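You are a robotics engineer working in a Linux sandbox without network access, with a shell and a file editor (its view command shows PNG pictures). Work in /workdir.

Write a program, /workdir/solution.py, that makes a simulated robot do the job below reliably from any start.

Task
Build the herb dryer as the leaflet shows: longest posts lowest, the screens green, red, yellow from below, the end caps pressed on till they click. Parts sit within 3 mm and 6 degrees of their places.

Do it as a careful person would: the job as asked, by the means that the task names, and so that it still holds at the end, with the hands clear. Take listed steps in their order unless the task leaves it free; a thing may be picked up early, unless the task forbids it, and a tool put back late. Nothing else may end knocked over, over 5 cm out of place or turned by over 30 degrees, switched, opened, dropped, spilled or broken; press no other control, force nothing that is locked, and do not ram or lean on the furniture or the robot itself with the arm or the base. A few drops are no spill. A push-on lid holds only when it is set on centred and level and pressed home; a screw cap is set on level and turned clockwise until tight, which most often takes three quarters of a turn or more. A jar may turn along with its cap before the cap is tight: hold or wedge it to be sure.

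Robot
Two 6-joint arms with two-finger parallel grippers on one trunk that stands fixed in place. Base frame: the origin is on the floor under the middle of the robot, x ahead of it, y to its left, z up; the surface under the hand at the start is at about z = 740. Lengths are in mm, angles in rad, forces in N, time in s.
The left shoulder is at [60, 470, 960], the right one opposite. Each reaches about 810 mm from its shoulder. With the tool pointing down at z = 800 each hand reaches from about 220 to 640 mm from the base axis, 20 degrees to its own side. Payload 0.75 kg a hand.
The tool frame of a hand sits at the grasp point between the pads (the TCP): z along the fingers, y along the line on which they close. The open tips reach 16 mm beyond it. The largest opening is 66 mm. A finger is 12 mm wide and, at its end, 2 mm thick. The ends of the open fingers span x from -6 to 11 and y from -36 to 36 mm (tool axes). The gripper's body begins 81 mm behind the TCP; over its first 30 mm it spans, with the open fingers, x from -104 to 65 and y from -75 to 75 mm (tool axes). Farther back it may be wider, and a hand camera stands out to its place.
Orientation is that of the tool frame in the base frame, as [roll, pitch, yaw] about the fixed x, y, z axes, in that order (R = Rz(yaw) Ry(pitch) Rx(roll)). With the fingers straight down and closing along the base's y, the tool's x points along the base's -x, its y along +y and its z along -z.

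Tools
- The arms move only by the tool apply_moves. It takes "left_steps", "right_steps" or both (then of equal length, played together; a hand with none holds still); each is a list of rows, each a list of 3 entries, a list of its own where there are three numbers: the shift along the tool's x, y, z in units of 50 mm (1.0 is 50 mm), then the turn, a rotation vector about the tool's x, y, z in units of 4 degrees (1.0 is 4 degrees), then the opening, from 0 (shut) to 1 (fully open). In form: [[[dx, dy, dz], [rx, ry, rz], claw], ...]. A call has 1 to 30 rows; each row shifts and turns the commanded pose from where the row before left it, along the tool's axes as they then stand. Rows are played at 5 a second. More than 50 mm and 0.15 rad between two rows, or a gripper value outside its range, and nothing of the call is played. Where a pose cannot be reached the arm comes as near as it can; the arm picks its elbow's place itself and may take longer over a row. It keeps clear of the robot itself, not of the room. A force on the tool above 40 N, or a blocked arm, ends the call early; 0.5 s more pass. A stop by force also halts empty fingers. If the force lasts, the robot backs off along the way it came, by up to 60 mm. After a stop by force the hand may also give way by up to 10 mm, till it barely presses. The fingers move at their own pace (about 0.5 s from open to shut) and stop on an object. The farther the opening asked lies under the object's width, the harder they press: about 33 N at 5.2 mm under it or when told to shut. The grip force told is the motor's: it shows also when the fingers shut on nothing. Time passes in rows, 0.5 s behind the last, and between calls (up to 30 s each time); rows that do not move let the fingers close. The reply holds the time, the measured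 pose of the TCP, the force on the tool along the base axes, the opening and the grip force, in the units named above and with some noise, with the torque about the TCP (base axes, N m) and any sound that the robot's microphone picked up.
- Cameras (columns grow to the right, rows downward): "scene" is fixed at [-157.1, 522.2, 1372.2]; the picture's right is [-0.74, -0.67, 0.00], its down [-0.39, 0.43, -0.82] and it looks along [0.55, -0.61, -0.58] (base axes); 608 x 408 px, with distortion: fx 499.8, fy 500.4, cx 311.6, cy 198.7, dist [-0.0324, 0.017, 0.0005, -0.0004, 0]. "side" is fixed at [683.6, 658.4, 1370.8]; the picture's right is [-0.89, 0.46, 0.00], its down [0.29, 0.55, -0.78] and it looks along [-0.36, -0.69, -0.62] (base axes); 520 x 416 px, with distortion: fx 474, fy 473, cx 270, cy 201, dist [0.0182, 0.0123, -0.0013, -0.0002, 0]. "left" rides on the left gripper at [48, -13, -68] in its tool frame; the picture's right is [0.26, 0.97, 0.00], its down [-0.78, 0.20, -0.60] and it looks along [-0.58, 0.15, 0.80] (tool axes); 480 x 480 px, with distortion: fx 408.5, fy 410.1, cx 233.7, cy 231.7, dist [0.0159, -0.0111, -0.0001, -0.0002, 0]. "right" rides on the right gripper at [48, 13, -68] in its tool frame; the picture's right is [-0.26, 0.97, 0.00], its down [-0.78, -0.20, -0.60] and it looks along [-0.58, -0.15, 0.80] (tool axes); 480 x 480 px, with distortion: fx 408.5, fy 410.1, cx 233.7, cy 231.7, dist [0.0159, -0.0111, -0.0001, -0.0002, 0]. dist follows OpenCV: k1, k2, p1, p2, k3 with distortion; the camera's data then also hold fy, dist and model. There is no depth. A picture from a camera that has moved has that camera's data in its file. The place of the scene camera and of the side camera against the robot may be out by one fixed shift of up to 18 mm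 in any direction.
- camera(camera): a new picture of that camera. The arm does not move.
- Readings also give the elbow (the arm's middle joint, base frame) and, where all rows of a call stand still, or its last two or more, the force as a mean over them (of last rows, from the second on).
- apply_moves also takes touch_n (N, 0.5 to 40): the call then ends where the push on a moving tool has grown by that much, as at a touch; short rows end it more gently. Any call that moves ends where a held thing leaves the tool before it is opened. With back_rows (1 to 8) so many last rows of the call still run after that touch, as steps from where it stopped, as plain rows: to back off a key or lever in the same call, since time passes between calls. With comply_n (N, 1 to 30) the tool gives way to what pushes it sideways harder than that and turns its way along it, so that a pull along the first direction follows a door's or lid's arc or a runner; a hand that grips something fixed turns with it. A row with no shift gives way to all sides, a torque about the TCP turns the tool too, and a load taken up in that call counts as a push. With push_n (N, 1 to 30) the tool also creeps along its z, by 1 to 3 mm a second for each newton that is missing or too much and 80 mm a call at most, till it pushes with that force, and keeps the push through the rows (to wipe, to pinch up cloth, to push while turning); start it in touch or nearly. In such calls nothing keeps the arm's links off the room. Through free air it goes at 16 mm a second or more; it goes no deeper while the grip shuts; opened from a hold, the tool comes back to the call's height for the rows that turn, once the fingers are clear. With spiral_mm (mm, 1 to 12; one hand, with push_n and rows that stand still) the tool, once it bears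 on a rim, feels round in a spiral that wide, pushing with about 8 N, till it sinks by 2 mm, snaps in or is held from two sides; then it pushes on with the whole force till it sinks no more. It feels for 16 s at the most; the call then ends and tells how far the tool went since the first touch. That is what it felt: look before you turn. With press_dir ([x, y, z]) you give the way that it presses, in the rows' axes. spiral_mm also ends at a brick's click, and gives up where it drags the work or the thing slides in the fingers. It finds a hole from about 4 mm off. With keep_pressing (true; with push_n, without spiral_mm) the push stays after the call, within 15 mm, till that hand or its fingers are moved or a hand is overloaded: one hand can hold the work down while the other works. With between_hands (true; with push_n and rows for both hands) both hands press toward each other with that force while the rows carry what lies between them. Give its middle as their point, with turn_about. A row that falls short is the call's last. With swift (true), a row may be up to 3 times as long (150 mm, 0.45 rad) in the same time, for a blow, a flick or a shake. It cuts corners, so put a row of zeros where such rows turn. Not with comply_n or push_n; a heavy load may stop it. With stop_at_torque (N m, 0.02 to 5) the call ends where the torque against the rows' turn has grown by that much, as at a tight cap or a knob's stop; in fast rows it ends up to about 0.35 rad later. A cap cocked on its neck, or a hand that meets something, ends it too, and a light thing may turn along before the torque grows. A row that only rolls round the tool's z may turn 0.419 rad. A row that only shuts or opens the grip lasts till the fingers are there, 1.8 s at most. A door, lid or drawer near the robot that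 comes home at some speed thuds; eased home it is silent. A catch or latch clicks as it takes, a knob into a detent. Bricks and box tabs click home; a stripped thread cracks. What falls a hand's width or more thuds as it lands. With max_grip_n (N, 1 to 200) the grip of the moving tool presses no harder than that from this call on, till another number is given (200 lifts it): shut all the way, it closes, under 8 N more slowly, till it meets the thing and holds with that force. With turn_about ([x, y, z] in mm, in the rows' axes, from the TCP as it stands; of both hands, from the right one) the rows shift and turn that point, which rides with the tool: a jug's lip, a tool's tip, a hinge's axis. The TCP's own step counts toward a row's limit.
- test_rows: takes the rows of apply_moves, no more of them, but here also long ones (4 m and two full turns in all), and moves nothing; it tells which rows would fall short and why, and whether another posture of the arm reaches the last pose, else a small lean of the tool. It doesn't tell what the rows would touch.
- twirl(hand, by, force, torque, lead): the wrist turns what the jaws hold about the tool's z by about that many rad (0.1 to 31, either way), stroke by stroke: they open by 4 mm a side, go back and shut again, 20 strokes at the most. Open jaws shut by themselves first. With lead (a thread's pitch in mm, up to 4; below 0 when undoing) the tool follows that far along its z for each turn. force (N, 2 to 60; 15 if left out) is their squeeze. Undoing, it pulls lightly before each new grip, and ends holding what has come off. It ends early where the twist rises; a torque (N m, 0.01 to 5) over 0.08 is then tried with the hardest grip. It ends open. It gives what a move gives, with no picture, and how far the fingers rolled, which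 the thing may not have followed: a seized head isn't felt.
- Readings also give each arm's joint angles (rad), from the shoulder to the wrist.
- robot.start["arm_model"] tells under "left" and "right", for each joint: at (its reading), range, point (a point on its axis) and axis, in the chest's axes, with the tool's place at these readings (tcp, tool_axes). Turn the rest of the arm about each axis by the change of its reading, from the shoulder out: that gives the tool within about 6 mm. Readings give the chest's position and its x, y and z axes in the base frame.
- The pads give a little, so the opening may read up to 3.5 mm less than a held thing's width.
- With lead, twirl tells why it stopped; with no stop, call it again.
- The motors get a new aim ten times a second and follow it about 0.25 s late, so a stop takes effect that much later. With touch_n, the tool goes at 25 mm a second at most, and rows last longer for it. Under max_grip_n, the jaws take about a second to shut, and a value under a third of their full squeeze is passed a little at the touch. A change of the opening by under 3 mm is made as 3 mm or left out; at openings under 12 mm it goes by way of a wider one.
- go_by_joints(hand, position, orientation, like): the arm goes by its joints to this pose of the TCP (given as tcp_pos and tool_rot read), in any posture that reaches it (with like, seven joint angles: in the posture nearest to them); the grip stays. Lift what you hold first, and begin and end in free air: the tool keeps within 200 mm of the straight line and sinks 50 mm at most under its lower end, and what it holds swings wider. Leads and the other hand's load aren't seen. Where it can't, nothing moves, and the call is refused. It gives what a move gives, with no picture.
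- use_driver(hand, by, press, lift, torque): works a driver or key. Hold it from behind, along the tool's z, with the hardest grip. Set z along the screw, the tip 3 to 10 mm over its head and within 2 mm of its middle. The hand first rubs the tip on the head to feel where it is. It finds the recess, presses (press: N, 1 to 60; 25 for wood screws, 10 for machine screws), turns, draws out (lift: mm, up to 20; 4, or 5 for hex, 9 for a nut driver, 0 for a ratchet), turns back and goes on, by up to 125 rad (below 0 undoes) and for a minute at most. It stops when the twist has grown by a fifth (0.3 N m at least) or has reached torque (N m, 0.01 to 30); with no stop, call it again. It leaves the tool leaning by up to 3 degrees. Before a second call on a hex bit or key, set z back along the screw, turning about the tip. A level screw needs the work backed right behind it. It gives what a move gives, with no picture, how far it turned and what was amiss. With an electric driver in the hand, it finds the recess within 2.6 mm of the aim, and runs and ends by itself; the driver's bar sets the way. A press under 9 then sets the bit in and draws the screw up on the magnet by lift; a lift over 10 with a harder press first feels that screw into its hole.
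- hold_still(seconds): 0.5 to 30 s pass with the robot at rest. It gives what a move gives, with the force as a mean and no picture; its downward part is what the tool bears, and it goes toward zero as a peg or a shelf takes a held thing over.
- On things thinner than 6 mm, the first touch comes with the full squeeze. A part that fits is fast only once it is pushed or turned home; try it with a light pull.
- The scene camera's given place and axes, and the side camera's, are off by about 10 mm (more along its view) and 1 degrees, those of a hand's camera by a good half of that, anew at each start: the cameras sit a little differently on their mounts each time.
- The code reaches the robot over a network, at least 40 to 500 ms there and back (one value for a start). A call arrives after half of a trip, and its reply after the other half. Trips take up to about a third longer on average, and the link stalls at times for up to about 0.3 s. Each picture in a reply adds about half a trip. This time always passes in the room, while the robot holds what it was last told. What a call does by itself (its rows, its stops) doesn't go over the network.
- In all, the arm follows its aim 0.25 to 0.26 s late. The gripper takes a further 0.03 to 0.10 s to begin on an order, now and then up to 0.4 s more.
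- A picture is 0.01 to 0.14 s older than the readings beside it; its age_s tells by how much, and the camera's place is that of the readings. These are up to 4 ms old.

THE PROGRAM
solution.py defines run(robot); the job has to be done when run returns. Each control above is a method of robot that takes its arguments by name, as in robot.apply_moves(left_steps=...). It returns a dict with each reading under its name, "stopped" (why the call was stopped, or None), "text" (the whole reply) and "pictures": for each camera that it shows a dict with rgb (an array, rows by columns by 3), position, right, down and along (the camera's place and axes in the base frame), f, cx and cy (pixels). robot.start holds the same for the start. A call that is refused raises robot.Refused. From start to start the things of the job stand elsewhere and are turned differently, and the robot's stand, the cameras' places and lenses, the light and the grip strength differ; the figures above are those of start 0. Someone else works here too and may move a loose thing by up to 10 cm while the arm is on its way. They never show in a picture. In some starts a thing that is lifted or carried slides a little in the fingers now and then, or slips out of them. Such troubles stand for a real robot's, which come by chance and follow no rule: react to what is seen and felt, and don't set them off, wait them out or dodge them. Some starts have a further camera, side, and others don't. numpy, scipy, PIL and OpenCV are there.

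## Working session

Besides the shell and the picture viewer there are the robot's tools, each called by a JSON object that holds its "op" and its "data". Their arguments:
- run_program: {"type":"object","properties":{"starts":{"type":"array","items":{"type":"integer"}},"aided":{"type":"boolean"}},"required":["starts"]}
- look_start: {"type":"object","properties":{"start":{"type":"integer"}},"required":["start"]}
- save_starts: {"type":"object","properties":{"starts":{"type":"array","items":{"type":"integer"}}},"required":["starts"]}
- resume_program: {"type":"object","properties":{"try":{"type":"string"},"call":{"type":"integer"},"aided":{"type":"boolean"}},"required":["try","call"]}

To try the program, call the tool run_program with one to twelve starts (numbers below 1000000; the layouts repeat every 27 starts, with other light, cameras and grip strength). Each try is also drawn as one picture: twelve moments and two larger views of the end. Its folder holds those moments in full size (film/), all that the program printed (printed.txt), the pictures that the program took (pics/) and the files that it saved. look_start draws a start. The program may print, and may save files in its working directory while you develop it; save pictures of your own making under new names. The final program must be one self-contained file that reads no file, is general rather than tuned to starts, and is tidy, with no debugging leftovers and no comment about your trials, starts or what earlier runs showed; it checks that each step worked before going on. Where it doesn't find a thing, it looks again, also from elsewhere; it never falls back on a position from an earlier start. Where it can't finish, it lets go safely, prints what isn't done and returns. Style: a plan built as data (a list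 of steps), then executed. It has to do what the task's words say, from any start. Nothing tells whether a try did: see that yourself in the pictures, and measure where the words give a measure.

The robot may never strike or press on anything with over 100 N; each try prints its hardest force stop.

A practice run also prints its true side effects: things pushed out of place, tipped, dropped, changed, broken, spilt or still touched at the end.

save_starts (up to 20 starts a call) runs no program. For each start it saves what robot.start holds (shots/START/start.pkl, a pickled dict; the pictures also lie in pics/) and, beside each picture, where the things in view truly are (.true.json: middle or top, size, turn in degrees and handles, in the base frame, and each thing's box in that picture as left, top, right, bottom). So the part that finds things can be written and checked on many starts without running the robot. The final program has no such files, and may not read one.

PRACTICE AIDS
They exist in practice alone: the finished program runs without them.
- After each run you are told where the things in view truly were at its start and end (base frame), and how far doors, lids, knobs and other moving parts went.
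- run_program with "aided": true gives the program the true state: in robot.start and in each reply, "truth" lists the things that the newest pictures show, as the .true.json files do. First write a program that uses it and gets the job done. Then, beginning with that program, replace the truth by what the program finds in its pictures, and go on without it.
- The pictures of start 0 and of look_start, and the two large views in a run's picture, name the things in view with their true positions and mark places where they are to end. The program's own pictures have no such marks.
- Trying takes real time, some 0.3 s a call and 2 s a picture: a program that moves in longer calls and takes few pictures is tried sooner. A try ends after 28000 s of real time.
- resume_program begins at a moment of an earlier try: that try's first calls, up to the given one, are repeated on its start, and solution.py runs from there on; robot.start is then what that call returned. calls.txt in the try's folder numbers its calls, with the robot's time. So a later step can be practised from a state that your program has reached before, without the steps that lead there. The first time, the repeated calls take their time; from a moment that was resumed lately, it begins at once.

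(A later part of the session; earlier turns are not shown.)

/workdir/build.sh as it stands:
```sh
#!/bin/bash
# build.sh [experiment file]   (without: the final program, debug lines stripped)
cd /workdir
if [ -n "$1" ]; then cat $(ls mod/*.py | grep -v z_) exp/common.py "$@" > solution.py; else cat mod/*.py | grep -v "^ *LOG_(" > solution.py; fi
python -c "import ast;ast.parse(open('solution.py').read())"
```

View /workdir/v/e128.png

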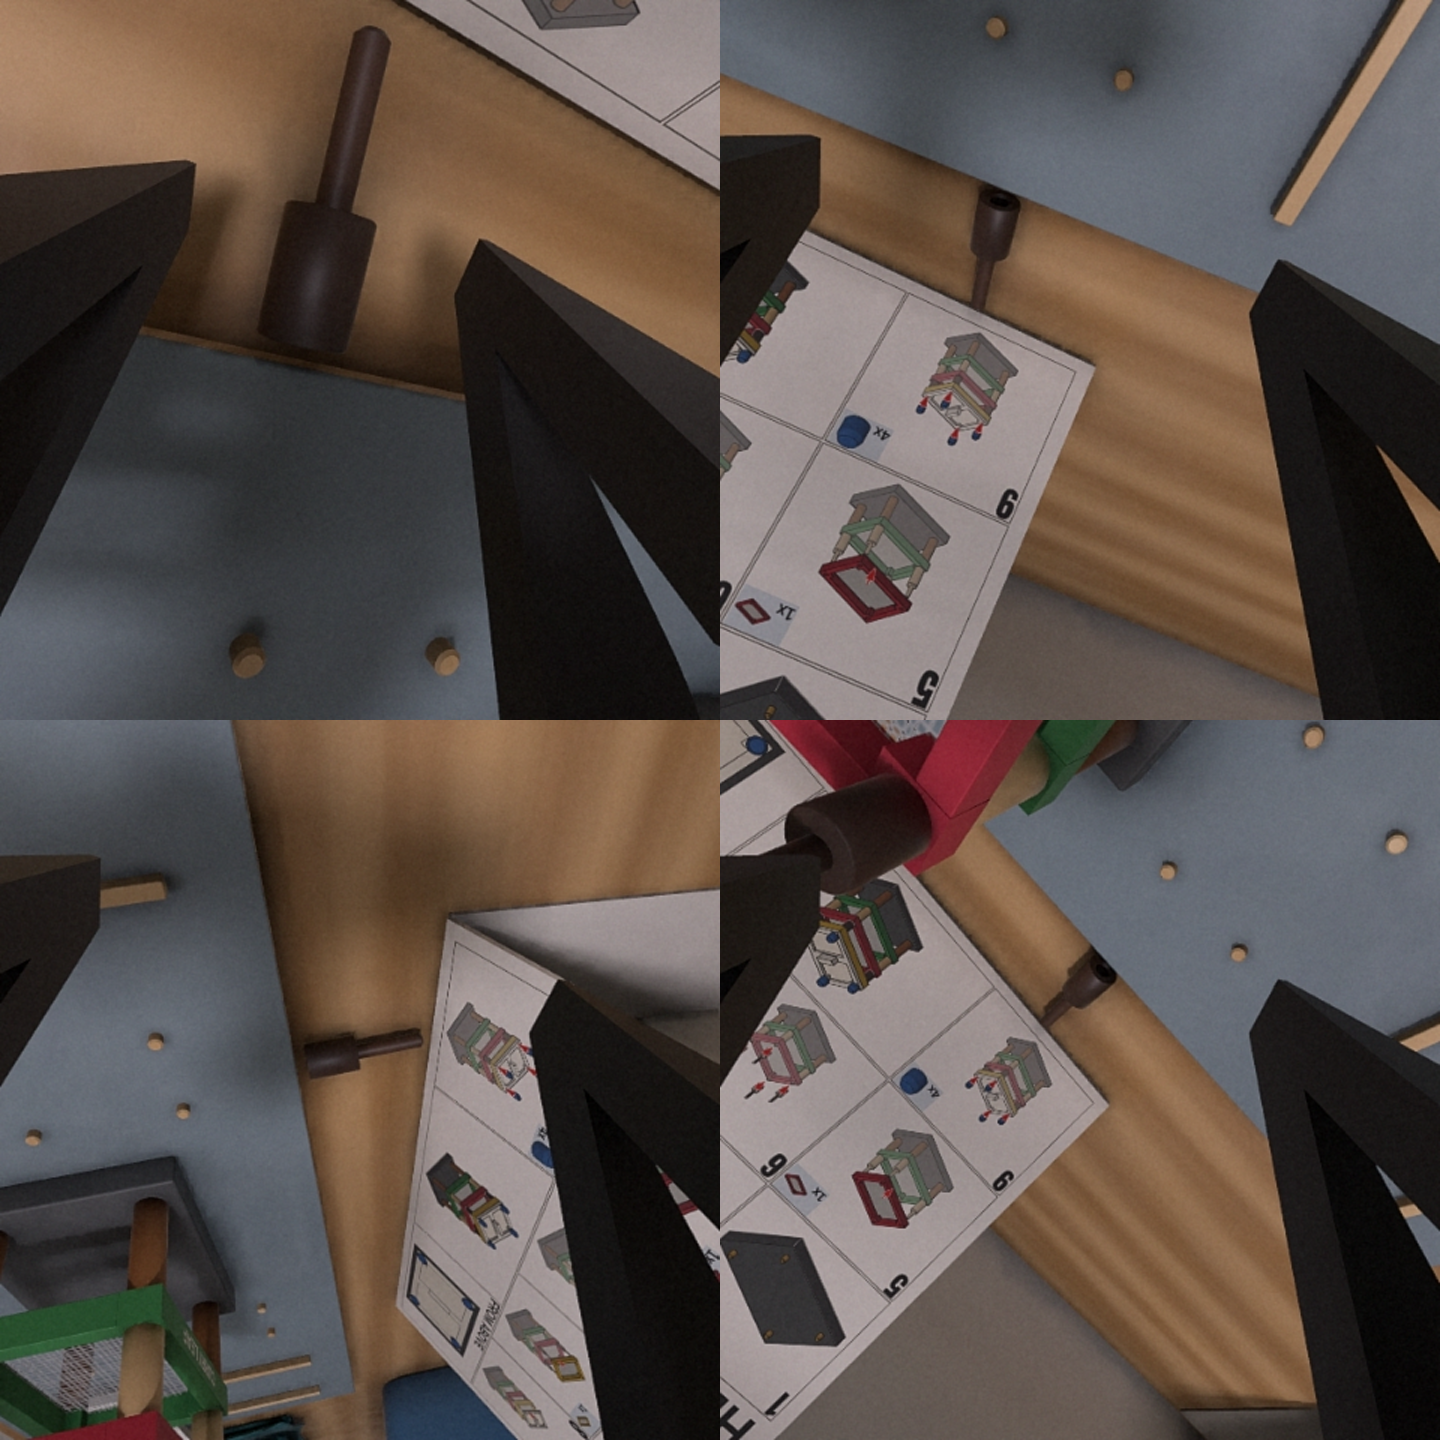

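```bash
cd /workdir && cat mod/b_kit.py mod/e_plan.py
```

```text
# ---------------------------------------------------------------- the kit and the gripper

TABLE, MAT, SLATS, PLATE_TOP = 740.0, 752.0, 760.0, 772.0
CORNERS = np.array([[46.0, 70, 0], [46, -70, 0], [-46, 70, 0], [-46, -70, 0]])
POST_RADIUS, PIN_RADIUS, BORE_RADIUS, HOLE_RADIUS, CHAMFER, STUD_HEIGHT = 10.0, 4.0, 4.2, 4.5, 1.5, 10.5
BEVEL = 0.4     # edges are eased, so they show this far inside
HOVER = 5.0     # a press begins this far over the cap

Grasps = namedtuple("Grasps", "pose width opening cost threading")     # threading: the cost of setting it on a pin


def balls(xs, ys, zs, radius):
    return np.array(list(product(xs, ys, zs, [radius])), float)


def gripper_balls(hand):
    """Balls (x, y, z, radius) that cover the shut gripper, and the way each moves as it opens."""
    finger = [balls([-1, 4, 9], [0, 2], [16], 0)]
    for z in (12, 7, 1, -6, -14, -23, -33, -44, -56, -68):
        back = min(16 - z, 66)
        radius = 1 + 0.14 * back
        low, high = -1 - 0.44 * back + radius, 9 + 0.31 * back - radius
        finger.append(balls(np.linspace(low, high, 4), [0.08 * back + radius], [z], radius))
    finger = np.vstack(finger)
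    body = np.vstack([balls([-7, 9], np.linspace(-64, 64, 9), [-85], 14),
                      balls([52], [-14 * SIDE[hand]], [-80, -98], 16),
                      balls([30], [-7 * SIDE[hand]], [-98], 16),
                      balls([-96, -76, -56], [-12, 12], [-108, -124], 17),
                      balls([0], [0], [-130, -160, -200], 43)])
    opens = np.repeat([0.5, -0.5, 0], [len(finger), len(finger), len(body)])
    return np.vstack([finger, finger * [1, -1, 1, 1], body]), opens


def pinch(point, along, tilt, flip, depth):
    """Tool pose that grips `point`, leaning by `tilt` toward `along`, the tips `depth` past it."""
    z = np.sin(tilt) * np.asarray(along, float) - np.cos(tilt) * UP
    y = flip * np.cross(UP, along)
    R = np.stack([np.cross(y, z), y, z], -1)
    return frame(R, point - R @ [3.5, 0, 16 - depth])


def grasp_table(rows):
    return Grasps(*(np.array(column) for column in zip(*rows)))


class Turned:
    """A part that is round about its z axis: a post or a cap. The origin is under its foot."""
    round = True

    def __init__(self, name, colour, profile, seat, pin, squeeze):
        self.name, self.colour, self.seat, self.pin, self.squeeze = name, np.array(colour), seat, pin, squeeze
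        self.profile, self.count, self.anchor = np.array(profile, float), 4, seat / 2 * UP
        self.radius, self.height = self.profile.max(0)
        self.core = np.outer(np.linspace(5, seat - 5, 4), UP)
        self.solids = [cylinder(min(r, next_r), z, next_z)
                       for (r, z), (next_r, next_z) in zip(profile, profile[1:]) if next_z > z]
        heights = np.linspace(self.radius - 2, seat - self.radius + 2, 4)
        ring = np.linspace(0, 2 * np.pi, 8, endpoint=False)
        self.balls = np.vstack([balls([0], [0], heights, self.radius - 2)]
                               + [balls([self.radius * np.cos(a)], [self.radius * np.sin(a)], [0, seat], 0)
                                  for a in ring])
        if self.height > seat + 1:
            self.balls = np.vstack([self.balls, balls([0], [0], np.linspace(seat, self.height - 4, 4), 4)])

    def outline(self, eye):
        step = np.clip(distance(eye) / 90, 1, 2.5)
        whole = turned_outline(self.profile, eye, step)
        bore = [arc(BORE_RADIUS, CHAMFER, ring_angles(BORE_RADIUS, step))] * int(unit(eye)[2] < -0.3)
        return joined([chosen(whole, ~hidden(eye, whole.points, self.solids))] + bore)

    def rests(self, fallen):
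        """The turns in which it may rest, and the height of its anchor in each."""
        if not fallen:
            return [(np.eye(3), self.seat / 2)]
        return [(turn(2, yaw) @ turn(1, np.pi / 2), self.radius) for yaw in np.radians(np.arange(0, 360, 12))]

    def grasps(self, lying=False):
        """Ways to hold it, up to a turn about its axis. It threads best held high and steeply, the camera behind."""
        body, rows = 2 * self.radius, []
        places = [(9, body, 0, 0), (11.5, body, 0.4, 0)]
        if self is not CAP:
            makeshifts = [(6, body), (15, body)] if lying else [(self.height - 9, 2 * PIN_RADIUS)]
            places = ([(self.seat - 11, body, 0, 0), (self.seat - 6, body, 0.5, 0)]
                      + [(*at, 1, np.inf) for at in makeshifts])
        depths = [(6, 0), (3.5, 1.5), (1.5, 4)] if lying else [(10, 0), (6, 0.6), (3.5, 2.5)]
        tilts = np.radians(np.r_[30:111:10, 115:146:5] if lying else np.r_[10:51:10, 55:71:5])
        gaps = [(9, 0), (5.5, 0.6)]
        for (z, width, a, threading), (depth, b), (gap, c), tilt, flip in product(places, depths, gaps, tilts, (1, -1)):
            threading += 5 * max(tilt - 0.5, 0) + 0.5 * (flip < 0) if tilt < 1.3 else np.inf
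            rows.append((pinch(z * UP, (1, 0, 0), tilt, flip, depth), width, width + 2 * gap, a + b + c, threading))
        return grasp_table(rows)

    def presses(self):
        """Poses in which the lower corner of the shut fingertips stands just over the middle of its top."""
        over = (self.height + HOVER) * UP
        return grasp_table([(pinch(over + 6 * np.array([np.cos(tilt), 0, np.sin(tilt)]), (1, 0, 0), tilt, 1, 0),
                             0, 0, 5 * tilt, 0) for tilt in np.radians(np.arange(6, 61, 6))])


class Frame:
    """A screen or the cover. The origin is under its middle, its long sides run along y."""
    round, squeeze = False, 200
    half = np.array([57.0, 81.0])

    def __init__(self, name, colour, seat, pin, handle=False):
        self.name, self.colour, self.seat, self.pin, self.handle = name, np.array(colour), seat, pin, handle
        self.count, self.anchor, self.height = 1, np.array([51, 0, seat]), seat + 18 * handle
        self.core = np.array([(51, 0, seat), (-51, 0, seat), (0, 75, seat), (0, -75, seat)])
        (a, b), signs = self.half, (1, -1)
        self.solids = ([box((s * a, -b, 0), (s * (a - 12), b, seat)) for s in signs]
                       + [box((-a, s * b, 0), (a, s * (b - 12), seat)) for s in signs]
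                       + [box((s * a, t * b, 0), (s * (a - 22), t * (b - 22), seat)) for s in signs for t in signs]
                       + [box((-a, -b, 0), (a, b, 1.5))])
        top = seat - BEVEL / 2
        lines = (block_edges(a, b, BEVEL / 2, top)
                 + [arc(HOLE_RADIUS, top, ring_angles(HOLE_RADIUS, 2), c) for c in CORNERS])
        for s, t in product(signs, signs):
            rim = np.array([(a - 12, 8 * handle), (a - 12, b - 22), (a - 22, b - 22), (a - 22, b - 12), (0, b - 12)])
            rim = np.c_[rim * [s, t], np.full(5, top)]
            lines += [edge(p, q, 3) for p, q in zip(rim, rim[1:])]
        if handle:
            self.solids += [box((-a, -8, 0), (a, 8, seat)), box((-22, -6, seat), (22, 6, self.height))]
            lines += block_edges(22, 6, seat, self.height)
        self.lines = joined(lines)
        r = min(seat / 2, 6)
        self.balls = np.vstack([balls(np.linspace(r - a, a - r, 8), np.linspace(r - b, b - r, 11), [r], r),
                                balls([-a, a], [-b, b], [0, seat], 0)])

    def outline(self, eye):
        return chosen(self.lines, ~hidden(eye, self.lines.points, self.solids))

    def rests(self, fallen):
        """The turns in which it may rest, and the height of its anchor in each."""
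        return [(turn(2, yaw), self.seat + (SLATS - MAT) * (not fallen)) for yaw in np.radians(np.arange(-90, 90, 5))]

    def grasps(self, lying=False):
        """Ways to hold it: a screen by a wall, the cover by its handle."""
        x, y = np.eye(3)[:2]
        if self.handle:
            places = [((0, 0, self.seat + 10), x, 12, 0), ((0, 0, self.seat + 10), y, 44, 2)]
        else:
            places = [(s * 51 * x + t * y + 11 * UP, y, 12, abs(t) / 12) for s in (1, -1) for t in range(-30, 31, 10)]
            places += [(s * 75 * y + t * x + 11 * UP, x, 12, 1 + abs(t) / 10) for s in (1, -1) for t in (-10, 0, 10)]
        rows = []
        for (point, along, width, cost), tilt, flip in product(places, np.radians(np.arange(-65, 66, 5)), (1, -1)):
            T = pinch(np.array(point, float), along, tilt, flip, 8)
            tips = apply(T, [[-1, 0, 16], [9, 0, 16]])[:, 2].min()
            rows.append((shifted(T, (point[2] - 6.5 - tips) * UP), width, width + 18, cost, 0))
        return grasp_table(rows)


class Plate:
    """The base plate with its studs. The origin is in the middle of its top."""
    name, height = "base plate", 0
    half = np.array([64.8, 89.6])
    stud = np.array([(0, 0), (3.8, 0), (3.8, STUD_HEIGHT - CHAMFER), (3.8 - CHAMFER, STUD_HEIGHT), (0, STUD_HEIGHT)])
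    solids = ([box((*-half, MAT - PLATE_TOP), (*half, -BEVEL))]
              + [cylinder(3.8, 0, STUD_HEIGHT - CHAMFER, c) for c in CORNERS])
    lines = joined(block_edges(*half, MAT - PLATE_TOP + BEVEL, -BEVEL))

    def outline(self, eye):
        whole = joined([self.lines] + [carried(frame(p=c), turned_outline(self.stud, eye - c, 1.2)) for c in CORNERS])
        return chosen(whole, ~hidden(eye, whole.points, self.solids))


class Mat:
    """The work mat. The origin is in the middle of its top."""
    name, height = "mat", 0
    half = np.array([170.0, 400])
    solids = [box((*-half, TABLE - MAT), (*half, 0))]

    def outline(self, eye):
        return joined(rectangle(*self.half, 0, 8))


def post(name, colour, body, length):
    profile = [(0, BEVEL), (POST_RADIUS, BEVEL), (POST_RADIUS, body - BEVEL), (PIN_RADIUS, body - BEVEL),
               (PIN_RADIUS, length - CHAMFER), (PIN_RADIUS - CHAMFER, length), (0, length)]
    return Turned(name, colour, profile, seat=body, pin=STUD_HEIGHT, squeeze=14)


# Colours are red, green and blue as multiples of the plate's grey. The next part rests at the height
# `seat`; `pin` is how far a part slides down over the pins that it is set on.
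PLATE, MAT_SLAB = Plate(), Mat()
LONG = post("long post", (1.02, 0.64, 0.39), 56, 84)
MEDIUM = post("medium post", (1.6, 1.28, 0.91), 42, 70)
SHORT = post("short post", (0.53, 0.41, 0.35), 28, 65)
CAP = Turned("end cap", (0.55, 0.92, 1.42), [(0, BEVEL), (10.45, BEVEL), (10.45, 13.4), (8.1, 19), (0, 19)],
             seat=19, pin=10, squeeze=200)
GREEN = Frame("green screen", (0.8, 1.5, 0.92), seat=18, pin=28)
RED = Frame("red screen", (1.75, 0.53, 0.67), seat=18, pin=28)
YELLOW = Frame("yellow screen", (2.35, 1.9, 0.52), seat=18, pin=37)
COVER = Frame("muslin cover", (2.3, 2.25, 2.15), seat=9, pin=19, handle=True)
POSTS = (LONG, MEDIUM, SHORT)
KINDS = (GREEN, RED, YELLOW, COVER, *POSTS, CAP)


# ---------------------------------------------------------------- planning grasps and ways

FAR = 25.0      # gaps wider than this count as free
DECK = [box((-300, -700, 600), (185, 700, 845))] + [cylinder(80, 0, 1000, at * [1, 1, 0]) for at in SHOULDER.values()]


def least_gaps(T, spheres, solids, floor=TABLE):
    """For each pose, how near its balls (shared, or a set for each pose) come to the solids."""
    centres = (T[:, None, :3, :3] @ spheres[..., :3, None])[..., 0] + T[:, None, :3, 3]
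    radii = np.broadcast_to(spheres[..., 3], centres.shape[:2]).ravel()
    centres = centres.reshape(-1, 3)
    gaps = np.minimum(centres[:, 2] - radii - floor, FAR)
    if solids:
        low = np.flatnonzero(centres[:, 2] - radii < max(top_of(solid) for solid in solids) + FAR)
        x, y, z = centres[low].T
        reach = radii[low] + FAR
        least, most = centres[low].min(0, initial=1e4) - 70, centres[low].max(0, initial=-1e4) + 70
        for solid in solids:
            middle, extent = solid.pose[:3, 3], np.abs(solid.pose[:3, :3]) @ solid.half
            if (middle + extent < least).any() or (middle - extent > most).any():
                continue
            near = low[(np.abs(x - middle[0]) < extent[0] + reach) & (np.abs(y - middle[1]) < extent[1] + reach)
                       & (z < middle[2] + extent[2] + reach)]
            gaps[near] = np.minimum(gaps[near], gap_to(solid, centres[near]) - radii[near])
    return gaps.reshape(len(T), spheres.shape[-2])


def opened(hand, opening):
    spheres, opens = GRIPPER[hand]
    return spheres + np.asarray(opening)[..., None, None] * opens[:, None] * [0, 1, 0, 0]


GRIPPER = {hand: gripper_balls(hand) for hand in SIDE}
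ALLOWANCE = np.clip((16 - GRIPPER["left"][0][:, 2]) / 6, 0.8, 6)      # the least gap that each ball must keep


def crowding(gaps):
    """The cost of coming near things; infinite at a touch."""
    least = gaps.min(-1)
    return np.where(least > 0, 12 / (2.5 + np.abs(least)), np.inf)


def posture_cost(q):
    margin = joint_margin(q)
    q = np.nan_to_num(q)
    cost = (0.06 / (0.02 + np.abs(margin)) + 0.25 / (0.05 + np.abs(q[..., 4]))
            + 0.35 / np.maximum(q[..., 2] - 0.2, 0.01) + 0.5 * np.abs(q[..., 3]) + 0.15 * np.abs(q[..., 5]))
    return np.where(margin > 0.02, cost, np.inf)


def way_in(T):
    """The direction from which the open fingers come down on a part."""
    return unit(UP - T[..., :3, 1] * T[..., 2:3, 1])


def stations(arm, kind, pose, grasps, solids, rise=40):
    """For each grasp of a part at this pose: the cost and the angles of the best posture from which it can rise."""
    spins = np.radians(np.arange(0, 360, 10 if abs(pose[2, 2]) > 0.5 else 5) if kind.round else [0])
    T = (pose @ frame(turn(2, spins)))[None] @ grasps.pose[:, None]
    grasp, spin = np.nonzero((T[..., 2, 2] < -0.2) & (np.abs(T[..., 2, 1]) < 0.55))
    T = T[grasp, spin]
    q = np.stack([arm.solve(T, bend) for bend in (1, -1)], 1)
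    raised = np.stack([arm.solve(shifted(T, rise * UP), bend) for bend in (1, -1)], 1)
    cost = (posture_cost(q) + posture_cost(raised)) / 2 + 5 * T[:, 2:3, 1] ** 2
    cost[np.nan_to_num(np.abs(raised - q).max(-1)) > 0.5] = np.inf
    for height in (0, 8, 18, 35):
        left = np.flatnonzero(np.isfinite(cost).any(1))
        for some in (left[first:first + 400] for first in range(0, len(left), 400)):
            at = shifted(T[some], height * way_in(T[some]))
            gaps = least_gaps(at, opened(arm.hand, grasps.opening[grasp[some]]), solids) - ALLOWANCE
            cost[some] += crowding(gaps)[:, None] * (0.2 if height else 1)
    left, (spheres, opens) = np.isfinite(cost), GRIPPER[arm.hand]
    as_read = forward(arm.hand, q[left])      # the robot minds its deck by the readings
    cost[left] += crowding(least_gaps(as_read, spheres[opens == 0], DECK, 0))
    costs, postures = np.full((len(grasps.cost), len(spins), 2), np.inf), np.zeros((len(grasps.cost), len(spins), 2, 6))
    costs[grasp, spin], postures[grasp, spin] = cost, np.nan_to_num(q)
    best = np.arange(len(costs)), costs.reshape(len(costs), -1).argmin(1)
    return costs.reshape(len(costs), -1)[best], postures.reshape(len(costs), -1, 6)[best]


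def forearm_gaps(arm, q, solids):
    """For each posture, how near the forearm comes to the solids."""
    elbow, wrist, _ = links(arm.hand, q + arm.offsets)
    centres = wrist[:, None] + np.linspace(0.15, 1, 6)[:, None] * (elbow - wrist)[:, None] + arm.base
    spheres = np.concatenate([centres, np.full(centres.shape[:2] + (1,), 38.0)], -1)
    return least_gaps(frame(p=np.zeros((len(q), 3))), spheres, solids).min(1)
```

```bash
cd /workdir && cat tplan.py; cat mkresume.py; cat lib.py; cat exp/full.py; cat exp/common.py
```

```text
# planning only, over the true layouts:  tplan.py START..
from lib import *
import lib, mock
LINES=[]
def LOG_(*a): LINES.append(' '.join('%.1f'%x if isinstance(x,(float,np.floating)) else str(x) for x in a))
lib.LOG_=LOG_
NM={'long post':LONG,'medium post':MEDIUM,'short post':SHORT,'green drying screen':GREEN,'red drying screen':RED,'yellow drying screen':YELLOW,'muslin cover':COVER,'end cap':CAP}
class R:
    def __init__(s,st): s.start=pickle.load(open(f'shots/{st}/start.pkl','rb'))
CL=np.load('clutter.npy')
def setup(st):
    job=Job(R(st),make_plan()); s=job.site; things,off=mock.layout(st); plate=frame(p=off+[460,-40,772]); s.dryer=[Part(PLATE,plate)]; s.unsure=False
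    s.loose=[Part(NM[n],T) for n,T in things]; s.mat=Part(MAT_SLAB,shifted(plate,[-26,0,-20])); a,b=MAT_SLAB.half
    r=[box((a + 68, -900, -12), (900, 900, 200))]
    for side in (1, -1): r += [box((a + 25, side * b, -12), (900, side * 900, 130)), box((-a, side * (b + 45), -12), (a, side * 900, 25))]
    s.keep_out=moved_solids(s.mat.pose,r)
    for h in job.hands: h.q=inverse(h.hand, frame(turn(2, -0.3 * SIDE[h.hand]) @ turn(1, np.pi), [330, 420 * SIDE[h.hand], 1070]))
    room(s); return job
def room(s):
    points = apply(s.mat.pose, np.c_[grid(*zip(MAT_SLAB.half, (2, 2))), np.zeros(171 * 401)])
    bare = CL.ravel() & (floor_under(points, s.blockers())[:, 2] < MAT)
    s.room = 2 * cv2.distanceTransform(np.pad(bare.reshape(171, 401), 1).astype(np.uint8), cv2.DIST_L2, 5)[1:-1, 1:-1]
if __name__=='__main__':
  for st in map(int,sys.argv[1:]):
    job=setup(st); s=job.site; out=[]; t0=time.time(); LINES.clear()
    s.racks=[p.pose for p in s.loose if not p.kind.round]
    for step in job.steps[3:-1]:
        for n in range(5):
            if job.done(step): break
            try:
                if step.action=='press':
                    m=job.chooser(step).press(job.part_at(step)); m.part.clicked=True; out.append('p%s%.0f'%(m.hand.hand[0],np.degrees(np.arccos(-m.grasp.pose[2,2])))); continue
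                m=job.chooser(step).next_move(step.kind) if step.kind else job.chooser(step).fetch()
                if m is None: job.finished.add(step); break
            except Trouble as e: out.append('FAIL '+str(e)); break
            tilt=np.degrees(np.arccos(-m.grasp.pose[2,2])); tag='%s%s%.0f/%.0f'%(m.part.kind.name[0].upper(),m.hand.hand[0],tilt,m.cost)
            m.part.pose=m.pose
            if step.kind and np.allclose(m.pose,job.place_of(step)): s.loose.remove(m.part); s.dryer.append(m.part); out.append(tag)
            else: out.append('[%s>%s %s]'%(tag,(m.part.middle-s.dryer[0].pose[:3,3]).round()[:2],LINES[-1][6:]))
        if not job.done(step): break
    print(st,s.dryer[0].pose[:2,3],'%.0fs'%(time.time()-t0),' '.join(out),flush=True)
# mkresume.py RUN SNAPSHOT NSTEPS : a debug program that takes the job up at a snapshot of a run
import sys,pickle,base64,zlib,subprocess,numpy as np
run,n,nsteps=sys.argv[1],int(sys.argv[2]),int(sys.argv[3])
S=pickle.load(open(f'runs/{run}/snaps.pkl','rb'))[n]; L=pickle.load(open(f'runs/{run}/log.pkl','rb'))
pics={}
for _,_,r in L:
    for h,p in r.get('pictures',{}).items():
        if h not in pics: pics[h]=dict(p,rgb=np.zeros_like(p['rgb']))
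blob=base64.b64encode(zlib.compress(pickle.dumps((S,pics),2))).decode()
open('exp/resume.py','w').write('''
import base64, zlib
def run(robot):
    S, pics = pickle.loads(zlib.decompress(base64.b64decode("%s")))
    robot = Spy(robot); robot.start = dict(robot.start, pictures=pics)
    job = Job(robot, make_plan()[:%d]); s = job.site; KN = {k.name: k for k in KINDS + (PLATE,)}
    def P(x):
        if not x: return None
        p = Part(KN[x[0]], x[1]); p.clicked = x[2]; return p
    s.mat = Part(MAT_SLAB, S['mat']); s.dryer = [P(x) for x in S['dryer']]; s.loose = [P(x) for x in S['loose']]
    s.racks, s.room, s.keep_out, s.unsure = S['racks'], S['room'].astype(np.float32), [Solid(*x) for x in S['keep_out']], S['unsure']
    for h, d in zip(job.hands, S['hands']):
        d = dict(d); h.eye.mount = d.pop('mount'); h.eye.greys = d.pop('greys'); h.part = P(d.pop('part')); g = d.pop('grasp'); h.grasp = g and Grasps(*g); h.__dict__.update(d)
        mask_fingers(h.eye.blank, h.eye.mount, FULL_OPENING)
    s.deck = moved_solids(frame(p=np.mean([hand.base for hand in job.hands], axis=0)), DECK)
    job.finished = {x for x in job.steps if x.kind is None and x != SURVEY}
    try:
        execute(job); job.stand_back()
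    finally:
        print('done', sum(map(job.done, job.steps)), 'of', len(job.steps))
        dump(); pickle.dump((SURVEYS, job.site.dryer[0].pose, None, {}), open('survey.pkl', 'wb'))
'''%(blob,nsteps))
subprocess.run(['./build.sh','exp/resume.py']); print(S['why'],S['call'])
# offline helpers
import glob,pickle,json,time,sys
for f in sorted(glob.glob('/workdir/mod/*.py')): exec(compile(open(f).read(),f,'exec'))
np.set_printoptions(precision=2,suppress=True,linewidth=200)
def drawfit(v,s=1.5,gamma=0.7,last=None):
    im=(255*(np.clip(v.image,0,255)[...,::-1]/255)**gamma).astype(np.uint8); im[~v.free]=(im[~v.free]*0.6+[60,0,0]).astype(np.uint8)
    im=cv2.resize(im,None,fx=s,fy=s,interpolation=cv2.INTER_CUBIC)
    for l in (last or ([v.last] if hasattr(v,'last') else [])):
        for p,m,c in zip(*l[:3]): cv2.circle(im,tuple(np.round((p+.5)*s-.5).astype(int).tolist()),1,(0,255,0) if abs(m)<1 and c>2 else (0,0,255),-1)
    return im
def sheet(ims,cols,name='v/a.png'):
    h=max(i.shape[0] for i in ims); w=max(i.shape[1] for i in ims); M=np.zeros(((len(ims)+cols-1)//cols*h,cols*w,3),np.uint8)
    for k,i in enumerate(ims): M[k//cols*h:k//cols*h+i.shape[0],k%cols*w:k%cols*w+i.shape[1]]=i
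    cv2.imwrite(name,M)
Part.upright=property(lambda s:s.pose[2,2]>0.95)
def OFF_(a, b): return motion(a, b) * [57, 57, 57, 1, 1, 1]
def LOG_(*a): pass
def run(robot):
    robot = Spy(robot); job = None
    try:
        job = Job(robot, make_plan()[:NSTEPS]); execute(job); job.stand_back()
    except Exception as e:
        LOG_(traceback.format_exc()); print('EXC', repr(e)[:200])
    finally:
        print('done', sum(map(job.done, job.steps)), 'of', len(job.steps))
        dump(); pickle.dump((SURVEYS, job.site.dryer[0].pose if job.site.dryer else None, robot.start.get('truth'), {h.hand: (h.offsets, h.base, h.eye.mount) for h in job.hands}), open('survey.pkl', 'wb'))
NSTEPS = 99


import pickle, traceback
np.set_printoptions(precision=1, suppress=True, linewidth=200)
LOG, TEXT, FITS = [], [], {}
def OFF_(a, b): return motion(a, b) * [57, 57, 57, 1, 1, 1]
def LOG_(*a):
    if len(a) == 1 and a[0] is None: return
    TEXT.append('%4d %6.1f ' % (len(LOG), next((r['time'] for _, _, r in LOG[::-1] if 'time' in r), 0)) + ' '.join('%.2f' % x if isinstance(x, (float, np.floating)) else str(x) for x in a))
class Spy:
    def __init__(s, robot): s.robot, s.start, s.Refused = robot, robot.start, robot.Refused
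    def __getattr__(s, name):
        def call(**k):
            r = getattr(s.robot, name)(**k); LOG.append((name, k, r))
            extra = [l for l in r['text'].split('\n') if any(w in l.lower() for w in ('sound', 'click', 'thud', 'heard'))]
            if r['stopped'] or extra: LOG_('!!', name, r['stopped'], extra)
            return r
        return call
_align = View.align
def _spy_align(self, *a, **k):
    self.last = None; f = _align(self, *a, **k)
    if self.last is not None:
        FITS.setdefault(getattr(self, 'index', 0), []).append([np.float32(x) for x in self.last[:3]])
    return f
View.align = _spy_align
def dump():
    pickle.dump(LOG, open('log.pkl', 'wb')); open('log.txt', 'w').write('\n'.join(TEXT) + '\n')
    pickle.dump(FITS, open('fits.pkl', 'wb'))
TRUE_KINDS = {k.name: k for k in (LONG, MEDIUM, SHORT)}
TRUE_KINDS.update({'green drying screen': GREEN, 'red drying screen': RED, 'yellow drying screen': YELLOW, 'muslin cover': COVER})
def true_things(robot):
    out = []
    for t in robot.start['truth']:
        if t['name'] not in TRUE_KINDS: continue
        k = TRUE_KINDS[t['name']]; c = np.array(t['centre'], float)
        if t['tilt'] > 45:
            R = turn(2, np.radians(t['yaw'])) @ turn(1, np.pi / 2); out.append([k, frame(R, c - R[:, 2] * k.height / 2)])
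        else: out.append([k, frame(p=[c[0], c[1], t['foot_top_z'][0]])])
    off = [p for k, p in out if k is GREEN][0][:3, 3] - [360, 265, 760]
    for x, y in ((330, -118), (330, -66), (330, -14), (333, 141)): out.append([CAP, frame(p=off + [x, y, 752])])
    return out, off
def truth_near(reply, kind, p):
    c = [t for t in reply.get('truth', []) if TRUE_KINDS.get(t['name'], CAP) is kind]
    if not c: return None
    t = min(c, key=lambda t: distance(t['centre'], p)); return np.array(t['centre']) - p, t['tilt'], t['foot_top_z']
SURVEYS = []
_look = Eye.look
def _spy_look(self):
    v = _look(self); v.index = len(LOG); return v
Eye.look = _spy_look
SNAPS = []
_visit_all = Job.visit_all
def _spy_visit_all(self, options):
    views = _visit_all(self, options); SURVEYS.append([(v.index, v.pose, v.free, v.grey) for v in views]); LOG_('views', len(SURVEYS) - 1, len(views)); return views
Job.visit_all = _spy_visit_all
def snapshot(job, why):
    P = lambda p: p and (p.kind.name, p.pose.copy(), p.clicked); s = job.site
    SNAPS.append(dict(why=why, call=len(LOG), mat=s.mat and s.mat.pose, dryer=[P(p) for p in s.dryer], loose=[P(p) for p in s.loose], racks=s.racks,
        room=None if s.room is None else s.room.astype(np.float16), keep_out=[tuple(x) for x in s.keep_out], unsure=s.unsure,
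        hands=[dict(q=h.q, aim=h.aim, offsets=h.offsets, base=h.base, held=h.held, width=h.width, opening=h.opening, pinched=h.pinched, lag=h.lag.copy(), way=h.way,
                    part=P(h.part), grasp=h.grasp and tuple(h.grasp), mount=h.eye.mount, greys=[np.median(h.eye.greys or [np.ones(3)], axis=0)]) for h in job.hands]))
_do = Job.do
def _spy_do(self, step):
    snapshot(self, 'before %s %s' % (step.action, step.kind and step.kind.name))
    try: _do(self, step)
    except Exception as e:
        snapshot(self, 'after %r' % e); raise
Job.do = _spy_do
_dump = dump
def dump():
    _dump(); pickle.dump(SNAPS, open('snaps.pkl', 'wb'))
```

```bash
cd /workdir && cat mod/f_site.py
```

```text
# ---------------------------------------------------------------- what stands where

BLURS = (4, 2.5, 2.5, 1.5, 1.5)
TABLE_EDGE = 190.0
STRIP = 68.0    # the table is free this far behind the mat


def unblocked(model, pose, blockers):
    """The model at this pose, less what the blockers hide."""
    blockers = moved_solids(inv(pose), blockers)

    def outline(eye):
        whole = model(eye)
        return chosen(whole, ~hidden(eye, whole.points, blockers))
    return outline


def sights_of(views, model, pose, count):
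    """For each view that shows some of the model: the view, its outline there, and its pose in the camera's axes."""
    sights = []
    for view in views:
        T = inv(view.pose) @ pose
        outline = model(inv(T)[:3, 3])
        outline = chosen(outline, distance(view.pixels(apply(T, outline.points)), view.centre) < 0.7 * view.size[0])
        if view.shows(view.pixels(apply(T, outline.points))).sum() >= 6:
            sights.append((view, thinned(outline, count), T))
    return sights


def locate(view, model, pose, spread, blockers=(), blurs=BLURS):
    """Fits a model that is expected within `spread` of `pose` to a picture. Shadows can mislead the search, so a
    fit that starts from the pose itself is taken where it is clearly better."""
    model = unblocked(model, pose, blockers)
    sights = sights_of([view], model, pose, 140)
    if not sights:
        return Fit(pose, 0.0, 0.0, None)
    T = inv(view.pose) @ pose
    starts = [T @ climb(sights, spread, blurs), T] if blurs else [T]
    fit = first_good((view.align(model, T, spread, (4, 3, 2, 2), start) for start in starts), 0.96)
    return fit._replace(pose=view.pose @ fit.pose)


def locate_in(views, model, pose, spread, blockers=(), blurs=BLURS):
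    """Fits a model to several pictures, whose cameras may each be a little off."""
    sights = sights_of(views, unblocked(model, pose, blockers), pose, 60)
    if not sights:
        return Fit(pose, 0.0, 0.0, None)
    pose = pose @ climb(sights, spread, blurs)
    fits = [locate(view, model, pose, [0.005, 0.005, 0.005, 1.2, 1.2, 1.2], blockers, ()) for view, _, _ in sights]
    seen, shares = np.array([(fit.seen, fit.share) for fit in fits]).T
    change = (seen * shares) @ between(pose, np.array([fit.pose for fit in fits])) / (seen @ shares + 20)
    return Fit(pose @ nudge(change), seen @ shares / (seen.sum() + 10), seen.sum(), None)


def first_good(fits, good=0.75):
    """The first fit that matches well, or else the best; a later one has to be clearly better."""
    best = None
    for fit in fits:
        if best is None or fit.share > best.share + 0.04:
            best = fit
        if best.share > good:
            break
    return best


def lies(kind, pose):
    return kind.round and pose[2, 2] < 0.95


class Part:
    def __init__(self, kind, pose):
        self.kind, self.pose, self.clicked = kind, pose, False

    @property
    def solids(self):
        return moved_solids(self.pose, self.kind.solids)

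    @property
    def middle(self):
        return apply(self.pose, self.kind.height / 2 * UP)

    def swivelled(self, angle):
        """Its pose, turned about the plumb line through its anchor."""
        anchor = frame(p=apply(self.pose, self.kind.anchor))
        return anchor @ frame(turn(2, angle)) @ inv(anchor) @ self.pose

    def end_for_end(self):
        return Part(self.kind, self.pose @ frame(turn(0, np.pi), self.kind.seat * UP))

    def find(self, fitter, pictures, spread, blockers):
        """Fits the part with `locate` or `locate_in`; `spread` is about and along the base axes."""
        pivot = inv(self.pose) @ frame(p=self.middle)
        fit = fitter(pictures, about(pivot, self.kind.outline), self.pose @ pivot, spread, blockers)
        return fit._replace(pose=fit.pose @ inv(pivot))

    def overlaps(self, other):
        points = apply(self.pose, self.kind.balls[:, :3])
        return any((gap_to(solid, points) - self.kind.balls[:, 3]).min() < -5 for solid in other.solids)


def assembly(parts, origin):
    """The outline of several parts as one model about `origin`."""
    def outline(eye):
        poses = [inv(origin) @ part.pose for part in parts]
        whole = joined([carried(T, part.kind.outline(apply(inv(T), eye))) for part, T in zip(parts, poses)])
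        solids = [solid for part, T in zip(parts, poses) for solid in moved_solids(T, part.kind.solids)]
        return chosen(whole, ~hidden(eye, whole.points, solids))
    return outline


def solids_of(parts, *without):
    return [solid for part in parts if part not in without for solid in part.solids]


def floor_under(points, solids):
    """The points, set down on the highest solid under each."""
    z = np.full(len(points), TABLE)
    for solid in solids:
        near = np.flatnonzero(distance(points[:, :2], solid.pose[:2, 3]) < distance(solid.half))
        over = near[gap_to(solid, np.c_[points[near, :2], np.full(len(near), solid.pose[2, 3])]) < 0]
        z[over] = np.maximum(z[over], top_of(solid))
    return np.c_[points[:, :2], z]


def tinted(views, colour, points):
    """Which points have about this colour in the pictures that show them."""
    votes, counts = np.zeros((2, len(points)))
    for view in views:
        pixels = view.project(points)
        ratio = np.log((view.at(view.image, pixels) + 4) / (view.grey * colour + 4))
        shade, shown = ratio.mean(1), view.shows(pixels)
        votes += shown & (np.hypot(distance(ratio - shade[:, None]) / 0.26, shade / 0.8) < 1)
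        counts += shown
    return votes > 0.39 * counts


def candidates(views, kind, spots, fallen, count):
    """The parts of this kind, resting at some of the spots, that match the pictures best. For a lying part,
    what matches as well when it is slid along its axis, as the grain of the table does, does not count."""
    rests, found = kind.rests(fallen), []
    coloured = {height: spots[tinted(views, kind.colour, spots + height * UP)]
                for height in {height for _, height in rests}}
    for R, height in rests:
        anchors = coloured[height] + height * UP
        cells = np.floor(anchors / (70 if kind.round else 250)) @ [1, 100, 10000]
        for cell in np.unique(cells):
            here = anchors[cells == cell]
            pose = frame(R, here.mean(0) - R @ kind.anchor)
            sights = sights_of(views, kind.outline, pose, 36)
            if sights:
                changes = frame(p=(here - here.mean(0)) @ R)
                merit = merits(sights, changes, 2.5, 20)
                best = np.argsort(-merit)[:25]
                slid = sum(merits(sights, shifted(changes[best], way * UP), 2.5, 20) for way in (-20, 20)) / 2
                found += zip(merit[best] - np.maximum(slid, 0) * lies(kind, pose), pose @ changes[best])
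    parts = []
    for _, pose in sorted(found, key=lambda entry: -entry[0]):
        if all(distance(Part(kind, pose).middle, part.middle) > 12 for part in parts):
            parts.append(Part(kind, pose))
            if len(parts) == count:
                break
    return parts


def search_round(views, model, pose):
    """Fits a level model that may lie far from `pose`."""
    changes = grid((0.5, 0.025), (130, 4), (130, 4))
    changes = frame(turn(2, changes[:, 0]), np.c_[changes[:, 1:], np.zeros(len(changes))])
    pose = pose @ changes[merits(sights_of(views, model, pose, 30), changes, 4).argmax()]
    return locate_in(views, model, pose, [1e-4, 1e-4, 0.012, 3, 3, 0.1])


class Site:
    """The mat, the dryer as far as it is built, the loose parts, and the room that the arms keep out of."""

    def __init__(self):
        self.mat, self.room, self.dryer, self.loose, self.racks, self.unsure = None, None, [], [], [], True
        self.deck, self.keep_out, self.depths = DECK, [box((560, -900, 0), (1500, 900, 950))], STRIP

    def solids(self, *without):
        blanket = [box((150, -900, 0), (1500, 900, 850))] if self.unsure else []
        parts = filter(None, [self.mat] + self.dryer + self.loose)
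        return blanket + self.deck + self.keep_out + solids_of(parts, *without)

    def blockers(self, *without):
        return solids_of(self.dryer + self.loose, *without)

    def bearing(self):
        """The parts that make up the dryer's top, on which the next part is set."""
        top = max(i for i, part in enumerate(self.dryer) if part.kind is PLATE or not part.kind.round)
        return self.dryer[top:]

    def missing(self, kind):
        return kind.count - sum(part.kind is kind for part in self.dryer + self.loose)

    def is_on_dryer(self, part):
        return (np.abs(apply(inv(self.dryer[0].pose), part.middle)[:2]) < PLATE.half).all()

    def find_mat(self, views):
        fit = search_round(views, MAT_SLAB.outline, shifted(self.dryer[0].pose, (MAT - PLATE_TOP) * UP))
        LOG_('mat', fit.share, between(self.dryer[0].pose, fit.pose))
        if fit.share < 0.5:
            raise Trouble("the mat does not show")
        self.mat = Part(MAT_SLAB, fit.pose)
        self.fence([STRIP])

    def find_table(self, views):
        """Widens the strip behind the mat wherever the bare table shows; things as thin as a post don't count."""
        a, b = MAT_SLAB.half
        behind, aside = (grid((100, 4), (b, 4)) + [110, 0]).T
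        points = apply(self.mat.pose, np.c_[a + behind, aside, np.full(len(aside), TABLE - MAT)])
        wood = np.median(np.vstack([view.colours(points[behind < 50]) / view.grey for view in views]), axis=0)
        covered = (~tinted(views, wood, points)).astype(np.uint8).reshape(51, 201)
        covered = cv2.morphologyEx(covered, cv2.MORPH_OPEN, np.ones((8, 8))).ravel() > 0
        depths = [behind[covered & (np.abs(aside - y) < 35)].min(initial=210) - 10 for y in np.arange(20 - b, b, 40)]
        self.depths = np.maximum(self.depths, depths)
        LOG_('table', self.depths)
        self.fence(self.depths)

    def fence(self, depths):
        """Keeps the arms away from whatever stands round the mat; behind it they get lanes of these depths."""
        a, b = MAT_SLAB.half
        lanes = np.linspace(-b, b, len(depths) + 1)
        round_it = [box((a + depth, low, -12), (900, high, 200)) for depth, low, high in zip(depths, lanes, lanes[1:])]
        for side in (1, -1):
            round_it += [box((a + STRIP, side * b, -12), (900, side * 900, 200)),
                         box((a + 25, side * b, -12), (900, side * 900, 130)),
                         box((-a, side * (b + 45), -12), (a, side * 900, 25))]
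        self.keep_out = moved_solids(self.mat.pose, round_it)

    def check_dryer(self, views):
        """Finds the dryer again; returns those of its top parts that are not in their places, and forgets them."""
        plate = self.dryer[0].pose
        model = assembly(self.dryer, plate)
        fit = locate_in(views, model, plate, [1e-4, 1e-4, 0.01, 2, 2, 0.1])
        LOG_('dryer', fit.share, between(plate, fit.pose))
        if fit.share < 0.6:
            fit = max(fit, search_round(views, model, plate), key=lambda fit: fit.share)
            LOG_('dryer', fit.share, between(plate, fit.pose))
        if fit.share < 0.4:
            raise Trouble("the dryer does not show")
        if distance(between(plate, fit.pose) * [0, 0, 100, 1, 1, 0]) > 2:
            for part in self.dryer:
                part.pose = fit.pose @ inv(plate) @ part.pose
        top = self.bearing()[1:] or self.dryer[1:][-1:]
        astray = [part for part in top if not part.clicked and self.is_astray(part, locate_in, views)]
        self.dryer = [part for part in self.dryer if part not in astray]
        return astray

    def check_loose(self, views):
        """Finds the loose parts again; returns those that no longer show where they were, and forgets them."""
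        gone = []
        for part in self.loose:
            fit = part.find(locate_in, views, [0.01, 0.01, 0.04, 2, 2, 0.5], self.blockers(part))
            if fit.share > 0.62:
                part.pose = fit.pose
            else:
                LOG_('  gone', part.kind.name, fit.share, fit.seen, part.middle)
                gone.append(part)
        self.loose = [part for part in self.loose if part not in gone]
        return gone

    def is_astray(self, part, fitter, pictures, blockers=()):
        """Whether the pictures show the place of a part of the dryer, but not the part in it."""
        fit = part.find(fitter, pictures, [0.02, 0.02, 0.02, 1.5, 1.5, 1.5], self.blockers(part) + list(blockers))
        off = motion(part.pose, fit.pose)
        LOG_('  end', fit.share, fit.seen, off * [57, 57, 57, 1, 1, 1])
        return fit.seen > 25 and (fit.share < 0.55 or distance(off[3:]) > 5.5 or distance(off[:3]) > 0.07)

    def spots(self):
        """Points on and round the mat, on whatever lies there, at which a part could rest."""
        points = apply(self.mat.pose, np.c_[grid((318, 3), (510, 3)) + [30, 0], np.zeros(213 * 341)])
        barred = np.any([gap_to(solid, points) < 0.1 for solid in self.keep_out], axis=0) | (points[:, 0] < TABLE_EDGE)
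        return floor_under(points[~barred], self.mat.solids + self.blockers())

    def admit(self, views, parts, least, leaning=False):
        """Fits the parts to the pictures. Missing ones that show well, and better than any other kind in their
        place, join the loose ones; doubtful ones are returned. Caps and lying posts are also tried end for end."""
        blockers, fits = self.blockers(), []
        for part in parts + [part.end_for_end() for part in parts if part.kind is CAP or lies(part.kind, part.pose)]:
            for tilt, sink, doubt in [(0.002 if part.kind.round else 0.01, 0.5, 0), (0.12, 4, 0.05)][:1 + leaning]:
                fit = part.find(locate_in, views, [tilt, tilt, 0.06, 3, 3, sink], blockers)
                tint = tinted(views, part.kind.colour, apply(fit.pose, part.kind.core)).mean()
                doubt += 0.4 * max(0.75 - tint, 0) + 0.03 * (fit.pose[2, 2] < -0.5)
                fits.append((fit.share - doubt, Part(part.kind, fit.pose)))
        fits.sort(key=lambda entry: -entry[0])
        for score, part in fits:
            rivals = [other for better, other in fits if better > score and other.kind is not part.kind]
            LOG_('  -', part.kind.name, score, part.middle, part.pose[:3, 2], 'old' * (not self.is_new(part)))
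            if score > least and self.is_new(part) and not any(map(part.overlaps, rivals)):
                LOG_('  +', part.kind.name)
                self.loose.append(part)
        return [part for score, part in fits if 0.45 < score <= least]

    def is_new(self, part):
        return self.missing(part.kind) and not any(map(part.overlaps, self.dryer + self.loose))

    def find_standing(self, views):
        """Finds those of the missing parts that stand upright and show clearly; returns the doubtful ones."""
        spots = self.spots()
        return self.admit(views, [part for kind in filter(self.missing, KINDS)
                                  for part in candidates(views, kind, spots, False, 2 * self.missing(kind) + 1)], 0.7)

    def guess(self, views):
        """Where the missing parts might lie."""
        spots = self.spots()
        return [part for kind in filter(self.missing, KINDS)
                for part in candidates(views, kind, spots, True, 2 * self.missing(kind) + 2)]

    def verify(self, views, guess, least):
        """Finds a part at or near a guess, in pictures from near by."""
        spots = self.spots()
        spots = spots[distance(spots[:, :2], apply(guess.pose, guess.kind.anchor)[:2]) < 30]
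        kinds = POSTS if guess.kind in POSTS else [guess.kind]
        near = [part for kind in kinds for fallen, count in ((False, 1), (True, 3))
                for part in candidates(views, kind, spots, fallen, count)]
        self.admit(views, [guess] + near, least, leaning=True)

    def find_room(self, views):
        """Notes how far the bare mat reaches round each of its points, and where frames lay at first."""
        self.racks = self.racks or [part.pose for part in self.loose if not part.kind.round]
        points = apply(self.mat.pose, np.c_[grid(*zip(MAT_SLAB.half, (2, 2))), np.zeros(171 * 401)])
        plain, counts = np.zeros((2, len(points)))
        for view in views:
            pixels = view.project(points)
            plain += view.shows(pixels) & (view.at(cv2.blur(np.abs(view.field(0)), (3, 3)), pixels) < 0.25)
            counts += view.shows(pixels)
        bare = (plain > 0.6 * counts) & (floor_under(points, self.blockers())[:, 2] < MAT)
        bordered = np.pad(bare.reshape(171, 401), 1).astype(np.uint8)
        self.room = 2 * cv2.distanceTransform(bordered, cv2.DIST_L2, 5)[1:-1, 1:-1]

    def room_at(self, points):
        index = np.round((apply(inv(self.mat.pose), points)[..., :2] + MAT_SLAB.half) / 2).astype(int)
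        index = np.clip(index, 0, np.array(self.room.shape) - 1)
        return self.room[index[..., 0], index[..., 1]]

    def free_poses(self, part):
        """Poses in which a part could be set down, with a cost for how tight it is there."""
        kind, found = part.kind, []
        if not kind.round:
            poses = [rack for rack in self.racks if least_gaps(rack[None], kind.balls, self.blockers(part)).min() > 2]
            return [(0, pose) for pose in poses] + [(2, part.pose)]
        points = apply(self.mat.pose, np.c_[grid(*zip(MAT_SLAB.half, (5, 5))), np.zeros(69 * 161)])
        axis, needed = np.outer([0, kind.seat / 2, kind.seat - 9, kind.height], UP), np.array([12, 17, 21, 7])
        for R, height in kind.rests(False) + kind.rests(True)[1::2]:
            poses = frame(R, points + height * UP - R @ kind.anchor)
            spare = (self.room_at(apply(poses, axis)) - needed).min(1)
            poses, spare = poses[spare > 0], spare[spare > 0]
            spare = np.minimum(spare, least_gaps(poses, kind.balls, self.blockers(part)).min(1) - 10)
            while spare.max(initial=0) > 0:
                best = spare.argmax()
                found.append((15 / (2 + spare[best]), poses[best]))
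                spare[distance(poses[:, :3, 3], poses[best, :3, 3]) < 45] = 0
        return sorted(found, key=lambda entry: entry[0])
```

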